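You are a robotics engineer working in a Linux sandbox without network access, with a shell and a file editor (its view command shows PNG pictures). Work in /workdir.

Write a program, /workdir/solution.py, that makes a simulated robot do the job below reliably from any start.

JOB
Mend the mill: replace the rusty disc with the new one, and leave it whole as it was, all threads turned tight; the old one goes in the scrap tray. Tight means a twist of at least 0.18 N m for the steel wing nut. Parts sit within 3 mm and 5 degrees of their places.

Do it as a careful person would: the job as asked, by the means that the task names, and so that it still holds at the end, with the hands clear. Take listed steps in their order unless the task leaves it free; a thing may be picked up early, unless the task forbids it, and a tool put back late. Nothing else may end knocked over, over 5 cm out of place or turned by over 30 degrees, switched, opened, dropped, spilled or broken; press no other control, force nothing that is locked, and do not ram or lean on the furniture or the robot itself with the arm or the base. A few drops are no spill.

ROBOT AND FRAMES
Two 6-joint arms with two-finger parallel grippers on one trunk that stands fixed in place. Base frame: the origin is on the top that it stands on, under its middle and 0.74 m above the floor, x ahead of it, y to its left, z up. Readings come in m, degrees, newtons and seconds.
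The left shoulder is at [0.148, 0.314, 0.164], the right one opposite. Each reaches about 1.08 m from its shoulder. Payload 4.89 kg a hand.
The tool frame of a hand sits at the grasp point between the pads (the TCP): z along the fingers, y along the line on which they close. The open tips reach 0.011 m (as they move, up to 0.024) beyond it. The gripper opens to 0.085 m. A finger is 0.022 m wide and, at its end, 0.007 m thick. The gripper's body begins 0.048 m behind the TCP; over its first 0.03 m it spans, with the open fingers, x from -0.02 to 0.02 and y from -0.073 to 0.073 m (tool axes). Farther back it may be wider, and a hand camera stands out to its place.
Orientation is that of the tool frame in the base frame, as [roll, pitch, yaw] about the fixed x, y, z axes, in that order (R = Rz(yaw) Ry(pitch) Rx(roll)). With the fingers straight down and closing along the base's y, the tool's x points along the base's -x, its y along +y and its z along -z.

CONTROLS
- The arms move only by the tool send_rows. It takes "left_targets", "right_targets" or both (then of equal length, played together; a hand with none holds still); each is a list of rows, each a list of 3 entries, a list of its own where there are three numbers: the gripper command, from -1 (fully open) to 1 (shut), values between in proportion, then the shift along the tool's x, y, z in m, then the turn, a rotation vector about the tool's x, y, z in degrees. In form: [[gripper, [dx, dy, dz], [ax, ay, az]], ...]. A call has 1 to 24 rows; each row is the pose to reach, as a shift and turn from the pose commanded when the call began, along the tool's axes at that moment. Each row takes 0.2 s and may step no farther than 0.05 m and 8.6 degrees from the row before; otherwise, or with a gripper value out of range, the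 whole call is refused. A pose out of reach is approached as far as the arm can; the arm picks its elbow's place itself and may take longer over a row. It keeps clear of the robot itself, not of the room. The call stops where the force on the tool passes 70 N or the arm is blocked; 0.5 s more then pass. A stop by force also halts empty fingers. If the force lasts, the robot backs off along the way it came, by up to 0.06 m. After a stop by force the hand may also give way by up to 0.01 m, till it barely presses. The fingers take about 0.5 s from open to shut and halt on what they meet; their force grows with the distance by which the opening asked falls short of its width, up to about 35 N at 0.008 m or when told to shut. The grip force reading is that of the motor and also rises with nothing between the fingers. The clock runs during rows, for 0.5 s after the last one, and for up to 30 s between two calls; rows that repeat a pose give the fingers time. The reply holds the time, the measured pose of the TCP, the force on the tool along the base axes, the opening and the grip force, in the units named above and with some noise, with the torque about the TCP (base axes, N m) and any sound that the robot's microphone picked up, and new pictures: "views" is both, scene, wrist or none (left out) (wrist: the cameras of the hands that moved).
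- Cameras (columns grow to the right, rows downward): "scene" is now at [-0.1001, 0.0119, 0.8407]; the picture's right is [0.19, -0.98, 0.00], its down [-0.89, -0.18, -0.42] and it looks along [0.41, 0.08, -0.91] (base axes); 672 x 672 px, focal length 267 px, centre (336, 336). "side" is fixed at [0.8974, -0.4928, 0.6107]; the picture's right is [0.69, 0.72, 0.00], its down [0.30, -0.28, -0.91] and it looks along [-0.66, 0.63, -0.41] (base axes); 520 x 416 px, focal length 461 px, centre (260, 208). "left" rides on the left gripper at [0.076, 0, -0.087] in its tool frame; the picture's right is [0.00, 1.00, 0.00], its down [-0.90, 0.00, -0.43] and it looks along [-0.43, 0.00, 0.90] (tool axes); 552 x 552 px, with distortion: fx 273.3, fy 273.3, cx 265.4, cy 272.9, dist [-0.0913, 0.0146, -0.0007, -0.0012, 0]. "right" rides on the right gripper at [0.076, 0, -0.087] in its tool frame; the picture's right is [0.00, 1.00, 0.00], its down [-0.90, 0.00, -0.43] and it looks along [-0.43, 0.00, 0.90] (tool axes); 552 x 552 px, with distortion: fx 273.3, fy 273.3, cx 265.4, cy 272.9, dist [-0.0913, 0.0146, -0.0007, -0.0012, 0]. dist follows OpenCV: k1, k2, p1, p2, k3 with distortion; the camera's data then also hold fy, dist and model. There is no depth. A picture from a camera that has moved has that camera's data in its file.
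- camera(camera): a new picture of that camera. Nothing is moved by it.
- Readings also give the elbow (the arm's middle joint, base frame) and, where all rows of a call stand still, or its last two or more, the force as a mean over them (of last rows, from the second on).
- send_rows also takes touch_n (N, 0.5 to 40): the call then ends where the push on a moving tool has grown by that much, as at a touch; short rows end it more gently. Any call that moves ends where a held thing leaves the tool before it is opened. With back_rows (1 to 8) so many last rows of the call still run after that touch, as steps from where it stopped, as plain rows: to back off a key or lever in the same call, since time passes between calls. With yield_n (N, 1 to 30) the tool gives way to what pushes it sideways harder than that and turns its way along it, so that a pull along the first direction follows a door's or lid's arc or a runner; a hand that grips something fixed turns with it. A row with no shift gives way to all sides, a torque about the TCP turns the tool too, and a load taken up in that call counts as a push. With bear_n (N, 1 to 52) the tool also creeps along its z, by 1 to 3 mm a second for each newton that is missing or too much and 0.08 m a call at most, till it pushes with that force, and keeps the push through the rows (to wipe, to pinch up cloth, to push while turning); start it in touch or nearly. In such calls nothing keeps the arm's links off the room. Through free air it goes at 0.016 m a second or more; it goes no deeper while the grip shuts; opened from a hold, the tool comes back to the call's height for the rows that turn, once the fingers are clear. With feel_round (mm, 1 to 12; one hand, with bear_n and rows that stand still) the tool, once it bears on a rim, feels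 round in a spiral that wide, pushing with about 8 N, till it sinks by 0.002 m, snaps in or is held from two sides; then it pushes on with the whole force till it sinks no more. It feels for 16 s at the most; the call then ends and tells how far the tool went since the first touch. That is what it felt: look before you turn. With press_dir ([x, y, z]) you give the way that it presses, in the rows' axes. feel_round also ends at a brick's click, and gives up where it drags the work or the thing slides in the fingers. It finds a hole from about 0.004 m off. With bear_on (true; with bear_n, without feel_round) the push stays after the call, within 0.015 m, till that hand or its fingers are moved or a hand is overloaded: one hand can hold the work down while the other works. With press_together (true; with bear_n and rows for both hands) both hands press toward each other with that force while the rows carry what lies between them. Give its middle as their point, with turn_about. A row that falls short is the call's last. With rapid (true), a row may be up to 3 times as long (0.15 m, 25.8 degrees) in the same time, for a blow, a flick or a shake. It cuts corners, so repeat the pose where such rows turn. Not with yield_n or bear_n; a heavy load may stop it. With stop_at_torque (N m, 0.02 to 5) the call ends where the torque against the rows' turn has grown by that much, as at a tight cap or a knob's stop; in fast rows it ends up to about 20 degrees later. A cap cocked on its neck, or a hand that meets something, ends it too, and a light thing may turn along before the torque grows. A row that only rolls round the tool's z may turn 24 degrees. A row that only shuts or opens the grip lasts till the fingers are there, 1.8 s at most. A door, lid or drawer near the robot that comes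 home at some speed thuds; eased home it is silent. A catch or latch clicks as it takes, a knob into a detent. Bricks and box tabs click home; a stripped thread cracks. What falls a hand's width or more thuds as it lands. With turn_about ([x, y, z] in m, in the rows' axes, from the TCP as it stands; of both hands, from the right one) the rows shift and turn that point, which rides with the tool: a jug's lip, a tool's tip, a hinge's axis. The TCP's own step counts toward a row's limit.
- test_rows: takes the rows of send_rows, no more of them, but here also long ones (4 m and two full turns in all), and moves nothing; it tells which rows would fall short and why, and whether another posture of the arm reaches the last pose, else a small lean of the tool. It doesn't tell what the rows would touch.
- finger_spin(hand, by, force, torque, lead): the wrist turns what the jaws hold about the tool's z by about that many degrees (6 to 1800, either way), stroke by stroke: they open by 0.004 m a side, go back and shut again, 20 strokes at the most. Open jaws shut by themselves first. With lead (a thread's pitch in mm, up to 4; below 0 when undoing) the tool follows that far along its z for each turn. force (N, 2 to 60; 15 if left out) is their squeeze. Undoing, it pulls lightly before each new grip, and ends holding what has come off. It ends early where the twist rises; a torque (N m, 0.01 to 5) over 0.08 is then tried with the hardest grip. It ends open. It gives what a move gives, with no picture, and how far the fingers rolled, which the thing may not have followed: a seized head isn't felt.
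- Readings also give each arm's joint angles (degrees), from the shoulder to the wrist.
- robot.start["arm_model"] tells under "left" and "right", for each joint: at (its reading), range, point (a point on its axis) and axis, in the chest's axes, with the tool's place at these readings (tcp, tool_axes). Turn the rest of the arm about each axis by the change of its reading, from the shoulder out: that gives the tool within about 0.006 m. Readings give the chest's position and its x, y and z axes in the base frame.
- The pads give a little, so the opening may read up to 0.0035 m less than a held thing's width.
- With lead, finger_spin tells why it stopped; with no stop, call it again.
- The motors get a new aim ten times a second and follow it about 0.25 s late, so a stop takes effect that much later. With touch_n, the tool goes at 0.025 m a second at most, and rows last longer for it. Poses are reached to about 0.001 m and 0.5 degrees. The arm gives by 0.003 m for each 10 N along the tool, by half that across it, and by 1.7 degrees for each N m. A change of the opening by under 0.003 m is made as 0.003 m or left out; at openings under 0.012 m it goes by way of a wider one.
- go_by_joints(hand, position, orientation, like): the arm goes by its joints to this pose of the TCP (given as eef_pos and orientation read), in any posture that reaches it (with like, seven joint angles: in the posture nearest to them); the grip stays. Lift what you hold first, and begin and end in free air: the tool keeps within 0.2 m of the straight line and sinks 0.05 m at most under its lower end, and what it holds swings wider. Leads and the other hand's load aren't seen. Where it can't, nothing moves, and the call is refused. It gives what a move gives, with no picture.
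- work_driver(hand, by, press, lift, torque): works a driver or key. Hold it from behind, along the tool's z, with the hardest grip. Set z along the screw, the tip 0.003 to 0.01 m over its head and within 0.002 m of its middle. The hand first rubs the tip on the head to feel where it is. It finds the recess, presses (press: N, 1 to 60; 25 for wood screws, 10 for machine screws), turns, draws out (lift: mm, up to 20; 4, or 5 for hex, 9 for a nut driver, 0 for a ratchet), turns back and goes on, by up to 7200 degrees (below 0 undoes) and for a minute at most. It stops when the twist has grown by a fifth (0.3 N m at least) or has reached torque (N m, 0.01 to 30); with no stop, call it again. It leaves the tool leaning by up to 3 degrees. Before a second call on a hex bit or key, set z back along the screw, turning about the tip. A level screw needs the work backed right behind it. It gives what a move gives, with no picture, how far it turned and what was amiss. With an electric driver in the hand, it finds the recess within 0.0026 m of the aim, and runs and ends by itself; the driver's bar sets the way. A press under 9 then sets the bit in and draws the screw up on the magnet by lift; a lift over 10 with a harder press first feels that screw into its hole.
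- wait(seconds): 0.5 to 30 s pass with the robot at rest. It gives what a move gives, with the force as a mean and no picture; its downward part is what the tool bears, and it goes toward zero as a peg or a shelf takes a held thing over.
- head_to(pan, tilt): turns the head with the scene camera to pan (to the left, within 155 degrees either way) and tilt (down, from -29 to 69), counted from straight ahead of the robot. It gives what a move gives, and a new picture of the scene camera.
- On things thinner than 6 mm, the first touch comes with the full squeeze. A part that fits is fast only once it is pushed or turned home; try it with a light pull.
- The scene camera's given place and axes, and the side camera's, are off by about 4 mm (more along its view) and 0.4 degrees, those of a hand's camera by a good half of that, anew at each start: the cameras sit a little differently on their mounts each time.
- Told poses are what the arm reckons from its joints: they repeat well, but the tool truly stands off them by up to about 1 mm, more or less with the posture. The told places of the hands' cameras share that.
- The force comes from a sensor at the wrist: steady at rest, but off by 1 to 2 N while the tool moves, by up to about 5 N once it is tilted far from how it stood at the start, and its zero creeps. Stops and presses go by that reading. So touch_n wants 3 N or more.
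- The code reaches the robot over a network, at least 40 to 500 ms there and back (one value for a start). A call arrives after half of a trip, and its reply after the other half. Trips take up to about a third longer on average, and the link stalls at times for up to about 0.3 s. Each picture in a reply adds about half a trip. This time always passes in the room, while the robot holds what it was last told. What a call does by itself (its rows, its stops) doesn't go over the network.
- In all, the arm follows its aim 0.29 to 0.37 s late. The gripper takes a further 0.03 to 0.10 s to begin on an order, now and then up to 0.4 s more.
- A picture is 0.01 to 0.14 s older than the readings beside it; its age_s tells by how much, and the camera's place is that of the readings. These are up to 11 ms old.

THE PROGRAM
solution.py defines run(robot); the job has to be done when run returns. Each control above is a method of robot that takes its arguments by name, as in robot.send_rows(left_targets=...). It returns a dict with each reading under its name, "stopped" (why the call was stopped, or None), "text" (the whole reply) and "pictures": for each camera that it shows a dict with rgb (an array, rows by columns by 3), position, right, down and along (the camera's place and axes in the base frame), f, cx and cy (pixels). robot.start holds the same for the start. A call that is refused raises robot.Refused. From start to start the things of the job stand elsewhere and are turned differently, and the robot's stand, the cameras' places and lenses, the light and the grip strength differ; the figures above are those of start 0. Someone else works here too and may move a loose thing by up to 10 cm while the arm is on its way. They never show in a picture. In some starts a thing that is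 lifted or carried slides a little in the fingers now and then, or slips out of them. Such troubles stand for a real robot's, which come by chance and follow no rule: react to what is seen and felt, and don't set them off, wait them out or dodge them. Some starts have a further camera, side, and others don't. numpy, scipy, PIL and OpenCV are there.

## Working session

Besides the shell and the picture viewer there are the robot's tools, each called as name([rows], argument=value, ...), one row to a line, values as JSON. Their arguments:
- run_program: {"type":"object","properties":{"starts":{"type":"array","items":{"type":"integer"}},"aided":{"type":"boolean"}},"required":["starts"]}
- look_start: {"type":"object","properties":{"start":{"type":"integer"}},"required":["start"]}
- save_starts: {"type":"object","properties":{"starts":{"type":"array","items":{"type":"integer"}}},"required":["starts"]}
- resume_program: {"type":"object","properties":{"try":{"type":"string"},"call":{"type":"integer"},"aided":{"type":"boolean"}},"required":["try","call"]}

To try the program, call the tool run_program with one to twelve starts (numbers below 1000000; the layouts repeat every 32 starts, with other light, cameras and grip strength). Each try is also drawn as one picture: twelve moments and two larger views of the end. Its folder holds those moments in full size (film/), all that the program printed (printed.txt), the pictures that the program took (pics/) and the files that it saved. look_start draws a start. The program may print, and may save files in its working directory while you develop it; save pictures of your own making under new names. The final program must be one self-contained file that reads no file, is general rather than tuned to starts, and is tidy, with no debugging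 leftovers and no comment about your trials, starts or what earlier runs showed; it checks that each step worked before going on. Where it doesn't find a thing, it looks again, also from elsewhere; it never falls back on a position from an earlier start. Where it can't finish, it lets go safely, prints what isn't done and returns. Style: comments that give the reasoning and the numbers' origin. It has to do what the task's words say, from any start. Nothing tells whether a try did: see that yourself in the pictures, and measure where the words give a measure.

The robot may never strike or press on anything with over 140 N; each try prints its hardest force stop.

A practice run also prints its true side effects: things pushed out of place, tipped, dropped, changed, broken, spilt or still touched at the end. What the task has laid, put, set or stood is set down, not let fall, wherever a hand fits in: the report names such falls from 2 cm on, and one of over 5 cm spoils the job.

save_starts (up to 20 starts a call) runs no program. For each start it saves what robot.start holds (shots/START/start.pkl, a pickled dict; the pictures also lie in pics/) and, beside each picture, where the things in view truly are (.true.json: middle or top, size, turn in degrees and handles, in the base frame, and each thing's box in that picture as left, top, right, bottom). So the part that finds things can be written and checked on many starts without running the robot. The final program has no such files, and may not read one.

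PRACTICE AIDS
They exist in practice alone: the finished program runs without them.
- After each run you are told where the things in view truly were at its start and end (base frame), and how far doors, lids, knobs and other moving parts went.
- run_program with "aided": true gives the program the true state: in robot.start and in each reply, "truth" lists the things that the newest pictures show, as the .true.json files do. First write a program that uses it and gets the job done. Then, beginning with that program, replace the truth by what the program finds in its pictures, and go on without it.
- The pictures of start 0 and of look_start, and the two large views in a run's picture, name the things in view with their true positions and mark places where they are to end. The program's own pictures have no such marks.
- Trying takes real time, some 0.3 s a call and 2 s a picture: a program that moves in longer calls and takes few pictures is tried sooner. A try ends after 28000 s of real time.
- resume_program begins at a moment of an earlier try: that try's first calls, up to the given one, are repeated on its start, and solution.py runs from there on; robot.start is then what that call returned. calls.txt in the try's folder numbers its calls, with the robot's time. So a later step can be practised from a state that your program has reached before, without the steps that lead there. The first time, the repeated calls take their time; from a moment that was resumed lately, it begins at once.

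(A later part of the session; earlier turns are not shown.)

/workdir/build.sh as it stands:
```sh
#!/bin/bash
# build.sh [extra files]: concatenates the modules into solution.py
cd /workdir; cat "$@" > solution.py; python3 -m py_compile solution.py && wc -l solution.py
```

```bash
cd /workdir && sed -n 1,260p src/7_job.py
```

```text
# ---------------------------------------------------------------- handling parts

def backed(tool, by=0.04):
    return tool @ shift(z=-by)


def raised(tool, by):
    return shift(z=by) @ tool


class Handler:
    """Takes parts, sets them down, and gets them back when they have slipped or been moved."""

    def __init__(self, robot):
        self.link = Link(robot)
        self.eyes = Eyes(self.link)
        self.holds = {}                                # part -> its side hold, in which it goes on and off the mill
        self.held = None                               # name, kind and hold of what was pinched last

    @property
    def hand(self):
        return self.eyes.hand

    def reach(self, tool, opening, name, by=0.04):
        """Bring the open fingers round something, along their length."""
        hand = self.hand
        hand.travel(backed(tool, by), opening)
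        if hand.line(tool, 0.01, touch_n=8):
            hand.line(backed(tool, by))
            raise Trouble(f"the fingers met something on their way to the {name}")

    def clasp(self, name, gauge):
        """Shut the fingers on something that thick (None: any), and let the arm follow it sideways."""
        hand, opening = self.hand, self.hand.opening
        hand.grip(0)
        if hand.width < 2.5 * MM or (gauge and abs(hand.width - gauge) > 0.002 + gauge / 10):
            self.let_go(opening)
            raise Trouble(f"the fingers missed the {name}")
        hand.line(hand.aim @ shift(y=(inverse(hand.aim) @ hand.pose)[1, 3]))

    def let_go(self, opening):
        self.held = self.hand.load = None
        self.hand.grip(opening)
        self.hand.line(backed(self.hand.aim))

    def take(self, name, kind, frame, hold, opening, gauge, sink=0):
        self.reach(frame @ hold, opening, name)
        if sink:
            self.hand.move(-sink * Z)
        self.clasp(name, gauge)
        self.held, self.hand.load = (name, kind, hold), kind.load(hold)

    def pick_up(self, name, *how):
        self.take(name, *how)
        self.link.forget(name)
        self.hand.move(0.03 * Z, 0.01)

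    def spots(self, name, insets, berth):
        """Frames on the bare bench, x towards its front edge, each with the room round it."""
        solids = (self.link.solids(without=("room", name)) + post_solids()
                  + [hand.arm.foot() for hand in self.link.hands.values()])
        frames = np.array([self.eyes.bench @ shift(-inset, along, 0) for inset in insets for along in np.arange(-0.5, 0.51, 0.02)])
        gaps = np.min([solid(frames[:, :3, 3] + 0.02 * Z) for solid in solids], 0)
        return [(frame, gap) for frame, gap in zip(frames, gaps) if gap > berth and not self.eyes.in_tray(frame[:3, 3])]

    def edge_goals(self, name, kind):
        """Pairs of frame and cost where a part can stand to be taken in its side hold.

        In that hold the camera is below the bench's top, so it has to hang beyond the edge, which
        allows 90 mm at most. Spots are filled from the robot's middle outwards, and the one where
        the part is now has had its chance.
        """
        now = self.link.frame(name)[:3, 3] if name in self.link.shapes else Z
        frames = [spot @ turn(Z, yaw) for spot, _ in self.spots(name, (0.09, 0.075, 0.06), kind.radius + 0.025)
                  if norm(spot[:3, 3] - now) > 0.015 for yaw in (0, -15, 15, -30, 30)]
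        gaps = self.hand.gaps([self.side_way(name, frame) for frame in frames], kind.opening, [name])
        goals = [(frame, 0.03 * abs(frame[1, 3]) + 0.1 * (inverse(self.eyes.bench) @ frame)[0, 3] - min(gap, 0.012))
                 for frame, gap in zip(frames, gaps) if gap > 0.003]
        return sorted(goals, key=lambda goal: goal[1])[:60]

    def open_goals(self, name, kind, attitude=np.eye(4)):
        """The same for spots with room all round, where a part is turned any way about the upright."""
        goals = [(spot @ turn(Z, yaw) @ attitude, 0.03 * abs(spot[1, 3]) - 0.2 * min(gap, 0.12))
                 for spot, gap in self.spots(name, (0.08, 0.13, 0.18, 0.26), kind.radius + 0.03)[::2]
                 if spot[1, 3] * self.hand.arm.shoulder[1] > 0 for yaw in range(0, 360, 30)]
        return sorted(goals, key=lambda goal: goal[1])[:300]

    def side_way(self, name, frame):
        tool = frame @ self.holds[name]
        return [backed(tool), tool, raised(tool, 0.03)]

    def landing(self, name, kind, hold, opening, goals, tips=(0, 10, 20, 30)):
        """The best of some goals for a part held so: its frame, the tool's pose and the opening.

        Where the hand can't get low enough, the part is set on its edge and settles by itself.
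        """
        tools = {tip: kind.tipped(hold, tip) @ hold for tip in tips}

        def way(frame, tip, _):
            tool = frame @ tools[tip]
            return [raised(tool, 0.035), raised(tool, 0.002), backed(raised(tool, 0.002))]
        frame, tip, _ = self.hand.best([(frame, tip, cost) for frame, cost in goals for tip in tips], way,
                                       lambda frame, tip, cost: cost + 0.0006 * tip,
                                       f"set down the {name}", width=opening, without=[name])
        return frame, frame @ tools[tip], opening

    def first_landing(self, name, kind, hold, opening, goals):
        """A landing at one of some goals, or else on the open bench."""
        with suppress(NoRoom):
            return self.landing(name, kind, hold, opening, goals)
        return self.landing(name, kind, hold, opening, self.open_goals(name, kind))

    def set_down(self, frame, tool, opening):
        """Carry what is held to a landing and lower it until it is felt to stand."""
        hand, (name, kind, _) = self.hand, self.held
        hand.travel(raised(tool, 0.035))
        felt = hand.line(raised(tool, 0.006), 3 * MM, touch_n=5) or hand.line(raised(tool, -0.02), 0.8 * MM, touch_n=3.5)
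        if not felt or hand.pose[2, 3] > tool[2, 3] + 0.02:
            hand.line(raised(tool, 0.035))
            raise Trouble(f"the {name} wasn't felt to stand")
        kind.record(self.link, name, frame)
        self.let_go(opening)

    def transfer(self, name, kind, goals):
        """Move a part from where it rests to one of some goals.

        If no pinch serves for that, the part is brought a step nearer: stood up on the open bench,
        or shifted there as it lies.
        """
        hand, frame = self.hand, self.link.frame(name)
        exact, rough = pinches(kind, frame)
        attitude = pose(carry(frame, kind.shape.middle) * (-1, -1, 0)) @ kind.grounded(frame)
        for (holds, opening, sink), *where in ((exact, [(goal @ spin, cost) for goal, cost in goals for spin in kind.turns]),
                                               (exact, self.open_goals(name, kind)),
                                               (rough, self.open_goals(name, kind, attitude), [0])):
            def way(hold):
                return [backed(frame @ hold), frame @ hold, raised(frame @ hold, 0.03)]
            # The bench is always near the finger tips, so it only rules out and doesn't rank.
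            clear = hand.gaps([way(hold) for hold in holds], opening, [name]) > 0
            for hold, in hand.choices([(hold,) for hold, ok in zip(holds, clear) if ok], way,
                                      lambda hold: 0.02 * (1 + (frame @ hold)[2, 2]), width=opening, without=[name, "room"]):
                try:
                    landing = self.landing(name, kind, hold, opening, *where)
                except NoRoom:
                    continue
                self.pick_up(name, kind, frame, hold, opening, kind.gauge if kind is DISC else None, sink)
                return self.set_down(*landing)
        raise NoRoom(f"the {name} lies out of the fingers' reach")

    def ready(self, name, kind):
        """See to it that a part stands where its side hold can take it; gives its frame for that."""
        for _ in range(5):
            frame = self.eyes.find(name, kind)
            for frame, in self.hand.choices([(frame @ spin,) for spin in kind.turns if upright(frame)],
                                            lambda frame: self.side_way(name, frame), lambda frame: 0,
                                            width=kind.opening, without=[name]):
                return frame
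            self.transfer(name, kind, self.edge_goals(name, kind))
        raise Trouble(f"the {name} can't be stood ready")

    def free_hand(self):
        """After trouble, set down what is still held, or note where it slipped."""
        if self.held is None:
            return
        name, kind, hold = self.held
        if self.hand.load is not None:
            self.link.forget(name)
            opening = max(kind.opening, self.hand.width + 0.012)
            return self.set_down(*self.first_landing(name, kind, hold, opening, self.edge_goals(name, kind)))
        self.held = None
        if name not in self.link.shapes:
            kind.record(self.link, name, pose((self.hand.pose @ inverse(hold))[:3, 3] * (1, 1, 0)))


# ---------------------------------------------------------------- the job
# The camera post stands right before the mill, so no hand can face a nut squarely. A hand
# from above turns it like a pawl instead: one open finger pushes the upper wing over, the other
# pushes it down and round, half a turn for each loop. The points (mm from the stud: the second
# finger's inner face across, the tips up) come from a plane contact model and leave 3 mm of
# play all round; the third number is how far from upright the wing has been pushed by then.
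PAWL_WIDTH = 0.034
STROKES = ([(-10.5, -14, -25), (-15, 0, -25), (-18, 5, -25), (-21, 9, -25), (-25, 10, -20),
            (-33, 12, 15), (-42, 10, 48), (-48, 7, 68), (-50, 8, 70)],
           [(-46, 11, 70), (-28, 13.5, 70), (-10, 14.5, 70), (-7, 11, 70), (-11, 2, 92),
            (-10.5, -10, 140), (-9, -17, 155)])
FIRST_FREE = (3, 2)           # the point of each stroke that can be reached straight from above
TIGHT = 0.30                  # N m: well over the 0.18 asked, as the reading is good to 0.05
NUTS = {"first nut": 1, "second nut": -1}              # and the side of the shaft that each is on


class Job(Handler):
    def __init__(self, robot):
        super().__init__(robot)
        self.seats = {}                                # part -> its frame on the mill in the side hold
        self.slide = 0.0                               # how far the yoke is out
        self.last_sleeve = 0

    def on_mill(self, side, out, lean=0):
        return self.eyes.mill @ shift(0, side * STUD, out) @ turn(Z, lean)

    @property
    def outward(self):
        return self.eyes.mill[:3, 2]

    def lean_of(self, name):
        return twist(inverse(self.eyes.mill) @ self.seats[name])[2]

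    # ---- getting ready

    def prepare(self):
        """Find everything, and make sure before a nut is touched that all parts can be handled."""
        self.eyes.survey()
        for name, side in NUTS.items():
            NUT.record(self.link, name, self.on_mill(side, 0))
        self.eyes.find("tray", TRAY)
        self.eyes.find("new disc", DISC)
        for name, side in NUTS.items():
            self.choose_hold(name, NUT, side, THREAD, product((75, 79, 83), range(-45, 46, 5), (0.017, 0.012, 0.007)), [name])
        self.link.things["open yoke"] = yoke_solids(self.eyes.mill, YOKE_OUT)
        try:
            self.choose_hold("new disc", DISC, 0, DISC_HOME, product(range(66, 79, 2), range(-24, 25, 4), (0.013, 0.009)),
                             ["rusty disc", "yoke", *NUTS])
        finally:
            self.link.forget("open yoke")
        self.holds["rusty disc"], self.seats["rusty disc"] = self.holds["new disc"], self.seats["new disc"]

    def way_off(self, kind, tool):
        """From a part's seat to where it is off its stud or shaft, and from there into the open."""
        off = pose(self.outward * (DISC_OUT if kind is DISC else NUT_OFF - THREAD)) @ tool
        return off, raised(off, 0.06) if kind is DISC else backed(off)

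    def choose_hold(self, name, kind, side, out, options, without):
        """Of some tilts, leans and depths, choose the side hold for a part: deep and steep if can be."""
        def way(tilt, lean, depth):
            tool = self.on_mill(side, out, lean) @ side_hold(tilt, kind.pad_height, depth)
            off, clear = self.way_off(kind, tool)
            return [backed(tool), tool, off, (off + clear) / 2, clear]
        tilt, lean, depth = self.hand.best(list(options), way, lambda tilt, lean, depth: 1e-4 * abs(lean) + 3e-4 * tilt - 0.4 * depth,
                                           f"handle the {name}", width=[kind.opening] * 2 + [kind.gauge] * 3, without=without)
        self.holds[name], self.seats[name] = side_hold(tilt, kind.pad_height, depth), self.on_mill(side, out, lean)

    # ---- off the mill and on again

    def take_off(self, name, kind, landing, out=0):
        """Draw a part off its stud or shaft, where it sits so far out from its seat, and set it down."""
        hand, hold = self.hand, self.holds[name]
        self.take(name, kind, pose(out * self.outward) @ self.seats[name], hold, kind.opening, kind.gauge)
        # The fingers have centred on it, which tells its seat better than the pictures did.
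        self.seats[name] = pose(-out * self.outward) @ hand.aim @ inverse(hold)
        start, (off, clear) = hand.aim, self.way_off(kind, self.seats[name] @ hold)
        if hand.line(off, 3 * MM, touch_n=14) or hand.line(clear, 5 * MM, touch_n=10):
            if norm(hand.aim[:3, 3] - start[:3, 3]) < norm(off[:3, 3] - start[:3, 3]) - 2 * MM:
                self.let_go(kind.opening)
            raise Trouble(f"the {name} doesn't come free")
        self.link.forget(name)
        self.set_down(*landing)

    def put_on(self, name, kind, sag=0):
        """Fetch a part and push it onto its stud or shaft, as far as its seat."""
        hand, hold = self.hand, self.holds[name]
```

```bash
cd /workdir && sed -n 260,480p src/7_job.py
```

```text
        hand, hold = self.hand, self.holds[name]
        self.pick_up(name, kind, self.ready(name, kind), hold, kind.opening, kind.gauge)
        home = raised(self.seats[name] @ hold, sag)
        off, clear = self.way_off(kind, home)

        def short():
            return (hand.pose[:3, 3] - home[:3, 3]) @ self.outward > 0.0035
        hand.travel(clear)
        if not hand.line(off, 5 * MM, touch_n=6):
            kind.record(self.link, name, self.seats[name])
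            hand.line(pose(-0.004 * self.outward) @ home, 1.5 * MM, touch_n=6)
            if short():
                hand.send([hand.aim] * 3, bear_n=8, feel_round=4, press_dir=(-self.outward @ hand.aim[:3, :3]).tolist())
            if not short():
                return self.let_go(kind.opening)
            hand.move(self.outward * ((off[:3, 3] - hand.aim[:3, 3]) @ self.outward), 3 * MM)
        hand.line(clear)
        raise Trouble(f"the {name} doesn't go on")

    # ---- the nuts

    def pawl(self, side, way, lean, out, points):
        """Tool poses for points of the strokes; way is 1 to undo, and the nut is so far out."""
        frame = self.on_mill(side, out, lean)
        tool = side_hold(90, 0.0215, tip_reach(0) - tip_reach(PAWL_WIDTH))
        return [frame @ shift(up * MM, -way * (across * MM + PAWL_WIDTH / 2), 0) @ tool for across, up, _ in points]

    def enter_pawl(self, name, way, out, wings):
        """Lower the fingers beside wings that stand at that angle.

        Gives the lean about the stud that keeps the loop best clear, and the stroke that is next.
        """
        side = NUTS[name]

        def poses(lean):
            loop = [p for place in (0, THREAD) for p in self.pawl(side, way, lean, place, STROKES[0] + STROKES[1])]
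            return loop + [backed(loop[-1], 0.06)]
        lean, = self.hand.best([(lean,) for lean in range(-30, 31, 5)], poses, lambda lean: 1e-4 * abs(lean),
                               f"turn the {name}", width=PAWL_WIDTH, without=[name])
        stroke = int((way * (wings - lean) + 30) % 180 > 100)
        self.reach(self.pawl(side, way, lean, out, STROKES[stroke])[FIRST_FREE[stroke]], PAWL_WIDTH, name, 0.03)
        return lean, stroke

    def unscrew(self, name, out, wings):
        """Turn a nut off its thread and leave its wings standing as the side hold needs them."""
        hand, side = self.hand, NUTS[name]
        lean, stroke = self.enter_pawl(name, 1, out, wings)
        points = STROKES[stroke][FIRST_FREE[stroke]:] + STROKES[1 - stroke]
        if hand.send(self.pawl(side, 1, lean, out, points), touch_n=35):
            hand.line(backed(hand.aim))
            raise Trouble(f"the {name} doesn't turn")
        loop = STROKES[stroke] + STROKES[1 - stroke]
        places = np.arange(min(out, THREAD - 0.001) + 0.0005, THREAD + 0.0001, 0.0005)
        rows = [p for place in places for p in self.pawl(side, 1, lean, place, loop)]
        # The last loop leaves the wings just short of the pinch, which so turns the nut on, not back.
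        angles = [angle + 180 * (stroke and index >= len(STROKES[1])) for index, (_, _, angle) in enumerate(loop)]
        end = angles[0] + (self.lean_of(name) - lean - 10 - angles[0]) % 180
        points = [point for point, angle in zip(loop, angles) if angle <= end]
        points.append([np.interp(end, angles, values) for values in zip(*loop)])
        hand.send(rows + self.pawl(side, 1, lean, THREAD, points))
        hand.line(backed(hand.aim))

    def remove_nut(self, name):
        """Take a nut off, if it is on its stud, and stand it on the bench."""
        seen = self.eyes.on_axis(name, NUT, self.on_mill(NUTS[name], 0), 0.013)
        if seen is not None:
            landing = self.first_landing(name, NUT, self.holds[name], NUT.opening, self.edge_goals(name, NUT))
            self.unscrew(name, *seen)
            self.take_off(name, NUT, landing, max(seen[0] - THREAD, 0))

    def undo_nut(self, name):
        self.remove_nut(name)
        self.ready(name, NUT)

    def press_wing(self, nut, stroke, rows, rest):
        """Creep on along a stroke until the nut is tight; False if the stroke ends first.

        The twist is the force at the wrist times its lever, which ends at the pushing finger's
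        edge. The arm gives by a centimetre meanwhile, so it is steered back onto the way.
        """
        hand, torque = self.hand, 0.0
        way = np.array([p[:3, 3] for a, b in zip(rows, rows[1:]) for p in straight(a, b, 0.3 * MM)])
        for _ in range(40):
            at = int(np.argmin(norm(way - hand.pose[:3, 3])))
            if at >= len(way) - 4:
                return False
            ahead = unit(way[at + 4] - way[at])
            step = ahead * np.interp(torque, (0, TIGHT), (2.5 * MM, 0.8 * MM)) + 0.8 * (way[at] - hand.pose[:3, 3])
            force = (hand.force(pose(step) @ hand.aim) - rest) @ nut[:3, :3]
            edge = carry(inverse(nut), hand.pose[:3, 3]) + (-tip_reach(PAWL_WIDTH), (0.5 - stroke) * PAWL_WIDTH, 0)
            torque = np.cross(edge, force)[2]
            if torque > TIGHT or norm(force) > 50:
                break
        hand.line(pose(hand.pose[:3, 3] - 0.002 * ahead, hand.aim[:3, :3]))
        if torque < TIGHT:
            hand.line(backed(hand.aim))
            raise Trouble("a nut jams")
        return True

    def tighten(self, name):
        hand, side = self.hand, NUTS[name]
        lean, first = self.enter_pawl(name, -1, THREAD, self.lean_of(name))
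        rest, tight = hand.force(hand.aim), False
        # 24 strokes run the nut down its thread; a few more allow for a late start of the thread.
        for count in range(32):
            stroke = (first + count) % 2
            points = STROKES[stroke][0 if count else FIRST_FREE[stroke]:]
            rows = self.pawl(side, -1, lean, max(THREAD - count * 0.00025, 0), points)
            tight = hand.send(rows, touch_n=10) and self.press_wing(self.on_mill(side, 0, lean), stroke, rows, rest)
            if tight:
                break
        hand.line(backed(hand.aim))
        if not tight or count < 18:
            raise Trouble(f"the {name} doesn't come down tight")
        NUT.record(self.link, name, self.on_mill(side, 0))

    def fit_nut(self, name):
        self.remove_nut(name)                          # a try that failed may have left it half on
        # It was pinched while it hung on the stud, by most of its 1 mm of play too low.
        self.put_on(name, NUT, sag=0.0007)
        self.tighten(name)
        seen = self.eyes.on_axis(name, NUT, self.on_mill(NUTS[name], 0), 0.013)
        if seen is not None and seen[0] > 0.0025:
            raise Trouble(f"the {name} is tight, but not down on the yoke")

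    # ---- the yoke and the discs

    def slide_yoke(self, goal):
        """Slide the yoke along its studs by a sleeve, between the bar and the disc."""
        hand = self.hand

        def tool(side, tilt, lean, slide):
            return self.on_mill(side, slide, lean) @ side_hold(tilt, -0.024, 0.011)

        def poses(*grasp):
            return [backed(tool(*grasp, self.slide)), tool(*grasp, self.slide), tool(*grasp, goal), backed(tool(*grasp, goal))]
        # Pushed off its middle it may wedge like a drawer; then the other sleeve is tried.
        grasp = hand.best(list(product((-1, 1), (75, 85), (-15, 0, 15))), poses,
                          lambda side, tilt, lean: 2e-4 * abs(lean) - 1e-4 * tilt + 0.01 * (side == self.last_sleeve),
                          "slide the yoke", width=0.03, without=["yoke"])
        self.reach(tool(*grasp, self.slide), 0.03, "yoke")
        self.clasp("yoke", 0.0155)
        start = hand.pose[:3, 3]
        stopped = hand.move(self.outward * ((goal or -0.008) - self.slide), 3 * MM, touch_n=16)
        self.slide += (hand.pose[:3, 3] - start) @ self.outward
        there = abs(self.slide - goal) < 0.0025 if goal else stopped and self.slide < 0.003
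        self.slide, self.last_sleeve = (goal, 0) if there else (max(self.slide, 0), grasp[0])
        self.link.record("yoke", YOKE, self.on_mill(0, self.slide), yoke_solids(self.eyes.mill, self.slide))
        self.let_go(0.03)
        if not there:
            raise Trouble("the yoke sticks on its studs")

    def remove_disc(self, name, goals):
        """Draw a disc, if it is on the shaft, and set it down at one of some goals if can be."""
        seen = self.eyes.on_axis(name, DISC, self.on_mill(0, DISC_HOME), 0.03)
        if seen is not None:
            landing = self.first_landing(name, DISC, self.holds[name], DISC.opening, goals())
            self.take_off(name, DISC, landing, seen[0] if seen[0] > 0.0025 else 0)
            self.seats["new disc"] = self.seats[name]

    def scrap_disc(self):
        def tray():
            return [(self.eyes.find("tray", TRAY) @ shift(z=TRAY_FLOOR), 0)]
        self.remove_disc("rusty disc", lambda: [(goal @ spin, cost) for goal, cost in tray() for spin in DISC.turns])
        for _ in range(4):
            goals = tray()
            if self.eyes.in_tray(carry(self.eyes.find("rusty disc", DISC), DISC.shape.middle)):
                return
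            self.transfer("rusty disc", DISC, goals)
        raise Trouble("the rusty disc doesn't get into the tray")

    def fit_disc(self):
        self.remove_disc("new disc", lambda: self.edge_goals("new disc", DISC))
        self.put_on("new disc", DISC)

    # ---- all of it

    def steps(self):
        return [("find the mill, the new disc and the tray", self.prepare),
                ("stand the new disc ready", lambda: self.ready("new disc", DISC)),
                *((f"take off the {name}", partial(self.undo_nut, name)) for name in NUTS),
                ("draw the yoke back", partial(self.slide_yoke, YOKE_OUT)),
                ("lay the rusty disc in the tray", self.scrap_disc),
                ("put the new disc on the shaft", self.fit_disc),
                ("push the yoke home", partial(self.slide_yoke, 0)),
                *((f"screw the {name} on tight", partial(self.fit_nut, name)) for name in NUTS)]

    def persist(self, step):
        """Tells whether a step got done within a few tries. Each begins by looking how things stand."""
        for _ in range(5):
            try:
                self.free_hand()
                step()
                return True
            except Trouble as trouble:
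                print(f"Trouble: {trouble}.")
        return False

    def stand_clear(self):
        """Leave the hand empty and above everything."""
        hand = self.hand
        if hand is None:
            return
        with suppress(Trouble):
            self.free_hand()
        with suppress(Trouble):
            if hand.load is not None:                  # no landing was found: lower it onto what is below
                hand.move(-hand.pose[2, 3] * Z, 0.004, touch_n=5)
                self.let_go(hand.width + 0.012)
            self.eyes.look(carry(self.eyes.mill, (0, 0, 0)), 0.35)


def run(robot):
    job = Job(robot)
    steps = job.steps()
    while steps and job.persist(steps[0][1]):
        del steps[0]
    job.stand_clear()
    print("Not done: " + "; ".join(what for what, _ in steps) + "." if steps else "The mill is mended.")
```

```bash
cd /workdir && ./build.sh src/*.py x_log.py && cat ed.py && cat sh2.py && cat h.py | head -80
```

```text
1846 solution.py
def edit(f,*pairs):
    f='/workdir/src/'+f;s=open(f).read()
    for a,b in pairs:
        assert s.count(a)==1,(f,a,s.count(a))
        s=s.replace(a,b)
    open(f,'w').write(s)
def cut(f,a,b,new=''):
    f='/workdir/src/'+f;s=open(f).read();i=s.index(a);j=s.index(b,i) if b else len(s);open(f,'w').write(s[:i]+new+s[j:])
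import pickle,glob,sys,numpy as np,cv2,vis
from PIL import Image,ImageDraw
def load(run):
    f=open(f'/workdir/runs/{run}/shots.pk','rb');L=[]
    while True:
        try: s=pickle.load(f)
        except EOFError: return L
        s['pic']['rgb']=cv2.imdecode(s['pic']['rgb'],1);s['k']=len(L);L.append(s)
if __name__=='__main__':
    L=load(sys.argv[1]);a,b=map(int,sys.argv[2].split(':'));w=int(sys.argv[4]) if len(sys.argv)>4 else 300;ims=[]
    for s in L[a:b]:
        I=Image.fromarray(s['pic']['rgb']).resize((w,w));ImageDraw.Draw(I).text((3,3),f"{s['k']} #{s['call']} {s['tag']}",fill=(0,255,255));ims.append(I)
    print(len(L));vis.hcat(ims,int(sys.argv[3]) if len(sys.argv)>3 else 5).save('/tmp/s.png')
# offline: rebuild the program's state at a recorded picture, on a kinematic mock
import sys,time,glob,types,numpy as np,mock,sh2,vis
from PIL import Image,ImageDraw
np.set_printoptions(precision=2,suppress=True,linewidth=200)
exec(''.join(open(f).read() for f in sorted(glob.glob('/workdir/src/*.py'))),globals())
def put(m,joints,width=None):
    for h,q in joints.items():
        T=m.T[h]=m.arm[h].tools(q)[0];m.d[h+'_eef_pos']=T[:3,3].tolist();m.d[h+'_orientation']=Rotation.from_matrix(T[:3,:3]).as_euler('xyz',degrees=True).tolist()
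        m.d[h+'_joint angles']=np.insert(q,2,0).tolist()
def view_of(job,s):
    H=job.link.hands;robot=np.vstack([post_balls(),*(h.arm.balls(s['joints'][n],s['width'] if n==s['hand'] else .085) for n,h in H.items())])
    v=View(H[s['hand']],s['pic'],robot,job.link.shapes);v.rgb=s['pic']['rgb'];return v
def rebuild(run,k,L=None):
    L=L or sh2.load(run);s=L[k];m=mock.Mock(3,globals());put(m,s['joints']);m.d[s['hand']+'_width']=s['width'];m.start=m.d
    job=Job(m);e=job.eyes;link=job.link;e.hand=link.hands[L[2]['hand']];e.hand.opening=s['width'];t=s if k>6 or len(L)<8 else L[7]
    e.hand.mount_error=next(x['mount'] for x in L[max(k,7):]+[s] if x['hand']==e.hand.name)
    e.set_mill(t['mill'],t['bench']);e.views=[view_of(job,x) for x in L[:7]]
    link.things['room']=bench_solids(e.bench,np.sign(e.hand.arm.shoulder@e.bench[:3,1]));link.over_bench=box(e.bench,(-BENCH_DEPTH,-BENCH_HALF,-1),(0,BENCH_HALF,2));e.map_bench()
    if 'rusty disc' not in s['frames']: link.forget('rusty disc')
    for n,f in s['frames'].items():
        if n=='yoke': job.slide=(inverse(e.mill)@f)[2,3];link.record('yoke',YOKE,f,yoke_solids(e.mill,job.slide))
        elif n!='mill': (NUT if 'nut' in n else DISC if 'disc' in n else TRAY).record(link,n,f)
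    return job,L
def why(hand,q,**k):
    b=gripper_balls(hand.width);r={n:hand.arm.room(q,b,[],s)[0] for n,s in hand.link.things.items()}
    r.update(post=hand.arm.room(q,b,post_solids(),[])[0],other=hand.arm.room(q,b,hand.other.solids,[])[0],own=hand.arm.room(q,b,[],[])[0])
    return {n:int(v*1e3) for n,v in sorted(r.items(),key=lambda x:x[1])[:4]}
def overlay(view,items,box=None,z=2):
    I=Image.fromarray(view.rgb);box=box or (0,0,552,552)
    I=I.crop(box).resize((int((box[2]-box[0])*z),int((box[3]-box[1])*z)),Image.BICUBIC);d=ImageDraw.Draw(I)
    for shape,frame,wo in items:
        p,a,_=view.outline(shape,frame,wo)
        for u,v in (view.project(carry(frame,p))-box[:2])*z: d.ellipse([u-1,v-1,u+1,v+1],fill=(0,255,255))
    return I
def around(view,p,r):
    u,v=view.project(np.array(p)).astype(int);return (u-r,v-r,u+r,v+r)
def map_picture(e,z=3):
    cells=e.cells();out=[]
    for view in e.views:
        shown=view.shows(cells.reshape(-1,3),margin=.008).reshape(cells.shape[:2]);rgb=sample(view.rgb,view.project(cells))*shown[...,None];out.append(rgb)
    c=e.link.things['clutter'][0](cells+.1*Z);out.append(np.dstack([(c<-.024)*255,(c<0)*128,0*c]).astype(np.uint8))
    return [Image.fromarray(o.astype(np.uint8)).resize((240*z//2,140*z//2)) for o in out]
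```

run_program(starts=[13], aided=true)

```text
start 13: the program ran to its end; ended at 392 s after 230 calls; force stops 0; side effects: none; picture: runs/033_start13/film.png
truly, at the start (base frame, m): new disc middle [0.228, -0.031, 0.021], turned 177.0 degrees; mill yoke middle [0.092, 0.1, 0.124], turned 180.0 degrees; steel wing nut middle [0.066, 0.04, 0.125], turned 177.0 degrees; steel wing nut middle [0.066, 0.16, 0.125], turned 177.0 degrees; rusty disc middle [0.108, 0.1, 0.124], turned 0.0 degrees; nix scrap top [0.046, 0.236, 0.004], turned -51.0 degrees; leaflet middle [0.459, 0.321, 0.133], turned -96.0 degrees
truly, at the end (base frame, m): new disc middle [-0.004, -0.121, 0.021], turned -5.0 degrees; mill yoke middle [0.092, 0.1, 0.124], turned -174.0 degrees; steel wing nut middle [0.086, -0.319, 0.01], turned -72.0 degrees; steel wing nut middle [-0.005, -0.221, 0.01], turned 180.0 degrees; rusty disc middle [0.108, 0.1, 0.124], turned 0.0 degrees; nix scrap top [0.046, 0.236, 0.004], turned -51.0 degrees; hand mill crank middle [0.315, 0.099, 0.053], turned to 0.0 degrees (shut 0.0, open 360.0); scrap tray middle [0.046, 0.236, 0.015], turned -51.0 degrees
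truly, parts that move: hand mill crank turns from 0 (shut) to 360 (open) degrees: 0 at the start, 0 to 0 on the way, 0 at the end
Trouble: the first nut doesn't come free.
Trouble: a part slipped out of the fingers.
Trouble: the second nut lies out of the fingers' reach.
Trouble: the second nut lies out of the fingers' reach.
Trouble: the second nut lies out of the fingers' reach.
Trouble: the second nut lies out of the fingers' reach.
Not done: take off the second nut; draw the yoke back; lay the rusty disc in the tray; put the new disc on the shaft; push the yoke home; screw the first nut on tight; screw the second nut on tight.
```

```bash
cd /workdir && cat runs/033_start13/log.txt; python3 sh2.py 033_start13 0:1
```

```text
   spot_mill [] -> (0.444,<[ 77.2 101.  125. ] up0.00 y0>) #6 5.9 cpu3
   measure_mill [] -> <[ 76.3  99.2 125. ] up0.00 y0> #34 46.1 cpu14
   spot ['tray'] -> (0,<[166.3 108.9   0. ] up1.00 y157>) #34 46.1 cpu2
   spot ['tray'] -> (0,<[ 49.1 228.3   0. ] up1.00 y129>) #34 46.1 cpu2
   spot ['tray'] -> (0,<[ 49.4 231.4   0. ] up1.00 y130>) #34 46.1 cpu2
   spot ['tray'] -> (0.367,<[ 47.2 235.2   0. ] up1.00 y129>) #34 46.1 cpu2
   find tray <[ 46.6 236.9   0. ] up1.00 y127> err [ 0.6  0.9 11. ] views 2 proof 0.48 #44 82.0
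   spot ['new disc'] -> (0.101,<[563.    2.4  36.1] up-0.61 y59>) #44 82.0 cpu1
   spot ['new disc'] -> (0.775,<[231.6 -49.8  36.1] up-0.61 y-51>) #44 82.0 cpu1
   find new disc <[227.8 -31.6   0. ] up1.00 y2> err [-0.2 -0.6  0.2] views 2 proof 0.54 #54 98.6
   best handle the first nut (75,10,0.017) gap 15
   best handle the second nut (83,25,0.007) gap 5
   best handle the new disc (72,16,0.013) gap 5
DONE prepare #57 98.6 cpu 33 N[228,-31,21]/0 y[92,100,124]/90 n[66,40,125]/90 n[66,160,125]/90 R[108,100,124]/90
   find new disc <[227.8 -31.6   0. ] up1.00 y2> err [-0.2 -0.6  0.2] views 1 proof 0.65 #61 102.1
   best set down the new disc (<[  -4.5 -120.5    0. ] up1.00 y180>,0,-0.0174) gap 17
   landing ['new disc'] -> (<[  -4.5 -120.5    0. ] up1.00 y180>,<[  -4.5 -120.5   40.2] up-1.00 y30>,0.05) #63 102.1 cpu2
   clasp ['new disc'] -> None #69 114.6 cpu0 w 27.5 N[228,-31,21]/0 y[92,100,124]/90 n[66,40,125]/90 n[66,160,125]/90 R[108,100,124]/90
    #74 127.8 stopped in row 11: touch  [  -4.1 -120.8   40.3] [-0.3, -0.6, -3.3] 0.0275
   let_go [] -> None #76 130.4 cpu0 w 50.0 N[-4,-121,21]/0 y[92,100,124]/90 n[66,40,125]/90 n[66,160,125]/90 R[108,100,124]/90
   find new disc <[  -4.5 -120.5    0. ] up1.00 y180> err [-0.5  0.5  0.2] views 1 proof 0.61 #80 132.7
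DONE <lambda> #81 132.7 cpu 35 N[-4,-121,21]/0 y[92,100,124]/90 n[66,40,125]/90 n[66,160,125]/90 R[108,100,124]/90
   on_axis first nut (0.001,0) views 2 match 0.22 #90 N[-4,-121,21]/0 y[92,100,124]/90 n[66,40,125]/90 n[66,160,125]/90 R[108,100,124]/90
   best set down the first nut (<[  -4.9 -220.5    0. ] up1.00 y180>,0,-0.0119) gap 12
   landing ['first nut'] -> (<[  -4.9 -220.5    0. ] up1.00 y180>,<[ -11.8 -220.4   25.9] up-0.26 y180>,0.032) #91 144.0 cpu0
   best turn the first nut (0) gap 7
   clasp ['first nut'] -> None #110 203.9 cpu0 w 4.0 N[-4,-121,21]/0 y[93,100,124]/90 n[66,40,125]/90 n[60,160,125]/90 R[108,100,124]/90
    #111 205.4 stopped in row 4: touch  [ 44.3 161.1 132.3] [1.1, -0.2, 1.6] 0.004
   let_go [] -> None #113 208.0 cpu0 w 32.0 N[-4,-121,21]/0 y[93,100,124]/90 n[66,40,125]/90 n[60,160,125]/90 R[108,100,124]/90
FAIL Trouble("the first nut doesn't come free") #113 208.0 take_off < remove_nut < undo_nut < logged N[-4,-121,21]/0 y[93,100,124]/90 n[66,40,125]/90 n[60,160,125]/90 R[108,100,124]/90
   on_axis first nut (0.005,10) views 2 match 0.42 #121 N[-4,-121,21]/0 y[93,100,124]/90 n[66,40,125]/90 n[60,160,125]/90 R[108,100,124]/90
   best set down the first nut (<[  -4.9 -220.5    0. ] up1.00 y180>,0,-0.0119) gap 12
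   landing ['first nut'] -> (<[  -4.9 -220.5    0. ] up1.00 y180>,<[ -11.8 -220.4   25.9] up-0.26 y180>,0.032) #122 215.5 cpu0
   best turn the first nut (0) gap 7
   clasp ['first nut'] -> None #135 243.8 cpu0 w 4.0 N[-4,-121,21]/0 y[93,100,124]/90 n[66,40,125]/90 n[60,160,125]/91 R[108,100,124]/90
    #143 264.6 stopped in row 10: touch  [ -11.7 -220.6   25.9] [-1.2, 1.8, 0.9] 0.004
   let_go [] -> None #145 267.2 cpu0 w 32.0 N[-4,-121,21]/0 y[93,100,124]/90 n[66,40,125]/90 n[-5,-221,10]/0 R[108,100,124]/90
   find first nut <[  -4.9 -220.5    0. ] up1.00 y180> err [0.1 0.5 0. ] views 1 proof 0.29 #150 275.4
DONE undo_nut #151 275.4 cpu 38 N[-4,-121,21]/0 y[93,100,124]/90 n[66,40,125]/90 n[-5,-221,10]/0 R[108,100,124]/90
   on_axis second nut (0,0) views 2 match 0.34 #160 N[-4,-121,21]/0 y[93,100,124]/90 n[66,40,125]/90 n[-5,-221,10]/0 R[108,100,124]/90
   best set down the second nut (<[ -20.1 -280.4    0. ] up1.00 y-150>,0,-0.00871) gap 12
   landing ['second nut'] -> (<[ -20.1 -280.4    0. ] up1.00 y-150>,<[ -34.9 -288.9   26.1] up-0.12 y-150>,0.032) #161 286.8 cpu0
   best turn the second nut (-5) gap 2
   clasp ['second nut'] -> None #182 359.2 cpu0 w 3.5 N[-4,-121,21]/0 y[92,100,124]/90 n[60,40,125]/90 n[-5,-221,10]/0 R[108,100,124]/90
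    #186 367.4 stopped in row 15: the held thing left the tool ['heard: thud'] [  59.1 -213.2  182.6] [0.5, 1.1, 0.4] 0.0
FAIL Trouble('a part slipped out of the fingers') #186 367.4 send < travel < set_down < take_off < remove_nut < undo_nut < logged N[-4,-121,21]/0 y[92,100,124]/90 n[86,-319,10]/0 n[-5,-221,10]/0 R[108,100,124]/90
   spot ['second nut'] -> (0.179,<[  86.  -318.7    0. ] up1.00 y108>) #190 371.6 cpu1
   find second nut <[  87.  -319.6    0. ] up1.00 y105> err [ 1.  -0.6 -0. ] views 3 proof 0.22 #198 379.6
    refused #199 [  89.  -300.7   54.1] choices right hand would fall short: row 15 (row 15: the arm would meet the robot's body; short by 0.019 m and 0.0 degrees; no c
    refused #200 [  88.2 -305.7   57.4] choices right hand would fall short: row 15 (row 15: the arm would meet the robot's body; short by 0.02 m and 0.0 degrees; no cl
    refused #201 [  88.2 -305.7   57.4] choices right hand would fall short: row 15 (row 15: the arm would meet the robot's body; short by 0.02 m and 0.0 degrees; no cl
    refused #202 [  94.6 -302.9   54.1] choices right hand would fall short: row 15 (row 15: the arm would meet the robot's body; short by 0.02 m and 0.0 degrees; no cl
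FAIL NoRoom("the second nut lies out of the fingers' reach") #202 379.6 transfer < ready < undo_nut < logged N[-4,-121,21]/0 y[92,100,124]/90 n[86,-319,10]/0 n[-5,-221,10]/0 R[108,100,124]/90
   find second nut <[  87.  -319.6    0. ] up1.00 y105> err [ 1.  -0.6 -0. ] views 1 proof 0.38 #206 383.3
    refused #207 [  89.  -300.7   54.1] choices right hand would fall short: row 15 (row 15: the arm would meet the robot's body; short by 0.019 m and 0.0 degrees; no c
    refused #208 [  88.2 -305.7   57.4] choices right hand would fall short: row 15 (row 15: the arm would meet the robot's body; short by 0.02 m and 0.0 degrees; no cl
    refused #209 [  88.2 -305.7   57.4] choices right hand would fall short: row 15 (row 15: the arm would meet the robot's body; short by 0.02 m and 0.0 degrees; no cl
    refused #210 [  94.6 -302.9   54.1] choices right hand would fall short: row 15 (row 15: the arm would meet the robot's body; short by 0.019 m and 0.0 degrees; no c
FAIL NoRoom("the second nut lies out of the fingers' reach") #210 383.3 transfer < ready < undo_nut < logged N[-4,-121,21]/0 y[92,100,124]/90 n[86,-319,10]/0 n[-5,-221,10]/0 R[108,100,124]/90
   find second nut <[  87.  -319.6    0. ] up1.00 y105> err [ 1.  -0.6 -0. ] views 1 proof 0.28 #214 385.4
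    refused #215 [  89.  -300.7   54.1] choices right hand would fall short: row 15 (row 15: the arm would meet the robot's body; short by 0.019 m and 0.0 degrees; no c
    refused #216 [  88.2 -305.7   57.4] choices right hand would fall short: row 15 (row 15: the arm would meet the robot's body; short by 0.02 m and 0.0 degrees; no cl
    refused #217 [  88.2 -305.7   57.4] choices right hand would fall short: row 15 (row 15: the arm would meet the robot's body; short by 0.02 m and 0.0 degrees; no cl
    refused #218 [  94.6 -302.9   54.1] choices right hand would fall short: row 15 (row 15: the arm would meet the robot's body; short by 0.019 m and 0.0 degrees; no c
FAIL NoRoom("the second nut lies out of the fingers' reach") #218 385.4 transfer < ready < undo_nut < logged N[-4,-121,21]/0 y[92,100,124]/90 n[86,-319,10]/0 n[-5,-221,10]/0 R[108,100,124]/90
   find second nut <[  87.  -319.6    0. ] up1.00 y105> err [ 1.  -0.6 -0. ] views 1 proof 0.27 #222 387.4
    refused #223 [  89.  -300.7   54.1] choices right hand would fall short: row 15 (row 15: the arm would meet the robot's body; short by 0.019 m and 0.0 degrees; no c
    refused #224 [  88.2 -305.7   57.4] choices right hand would fall short: row 15 (row 15: the arm would meet the robot's body; short by 0.02 m and 0.0 degrees; no cl
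    refused #225 [  88.2 -305.7   57.4] choices right hand would fall short: row 15 (row 15: the arm would meet the robot's body; short by 0.02 m and 0.0 degrees; no cl
    refused #226 [  94.6 -302.9   54.1] choices right hand would fall short: row 15 (row 15: the arm would meet the robot's body; short by 0.019 m and 0.0 degrees; no c
FAIL NoRoom("the second nut lies out of the fingers' reach") #226 387.4 transfer < ready < undo_nut < logged N[-4,-121,21]/0 y[92,100,124]/90 n[86,-319,10]/0 n[-5,-221,10]/0 R[108,100,124]/90
GAVE UP undo_nut #226 387.4 cpu 44 N[-4,-121,21]/0 y[92,100,124]/90 n[86,-319,10]/0 n[-5,-221,10]/0 R[108,100,124]/90
27
```

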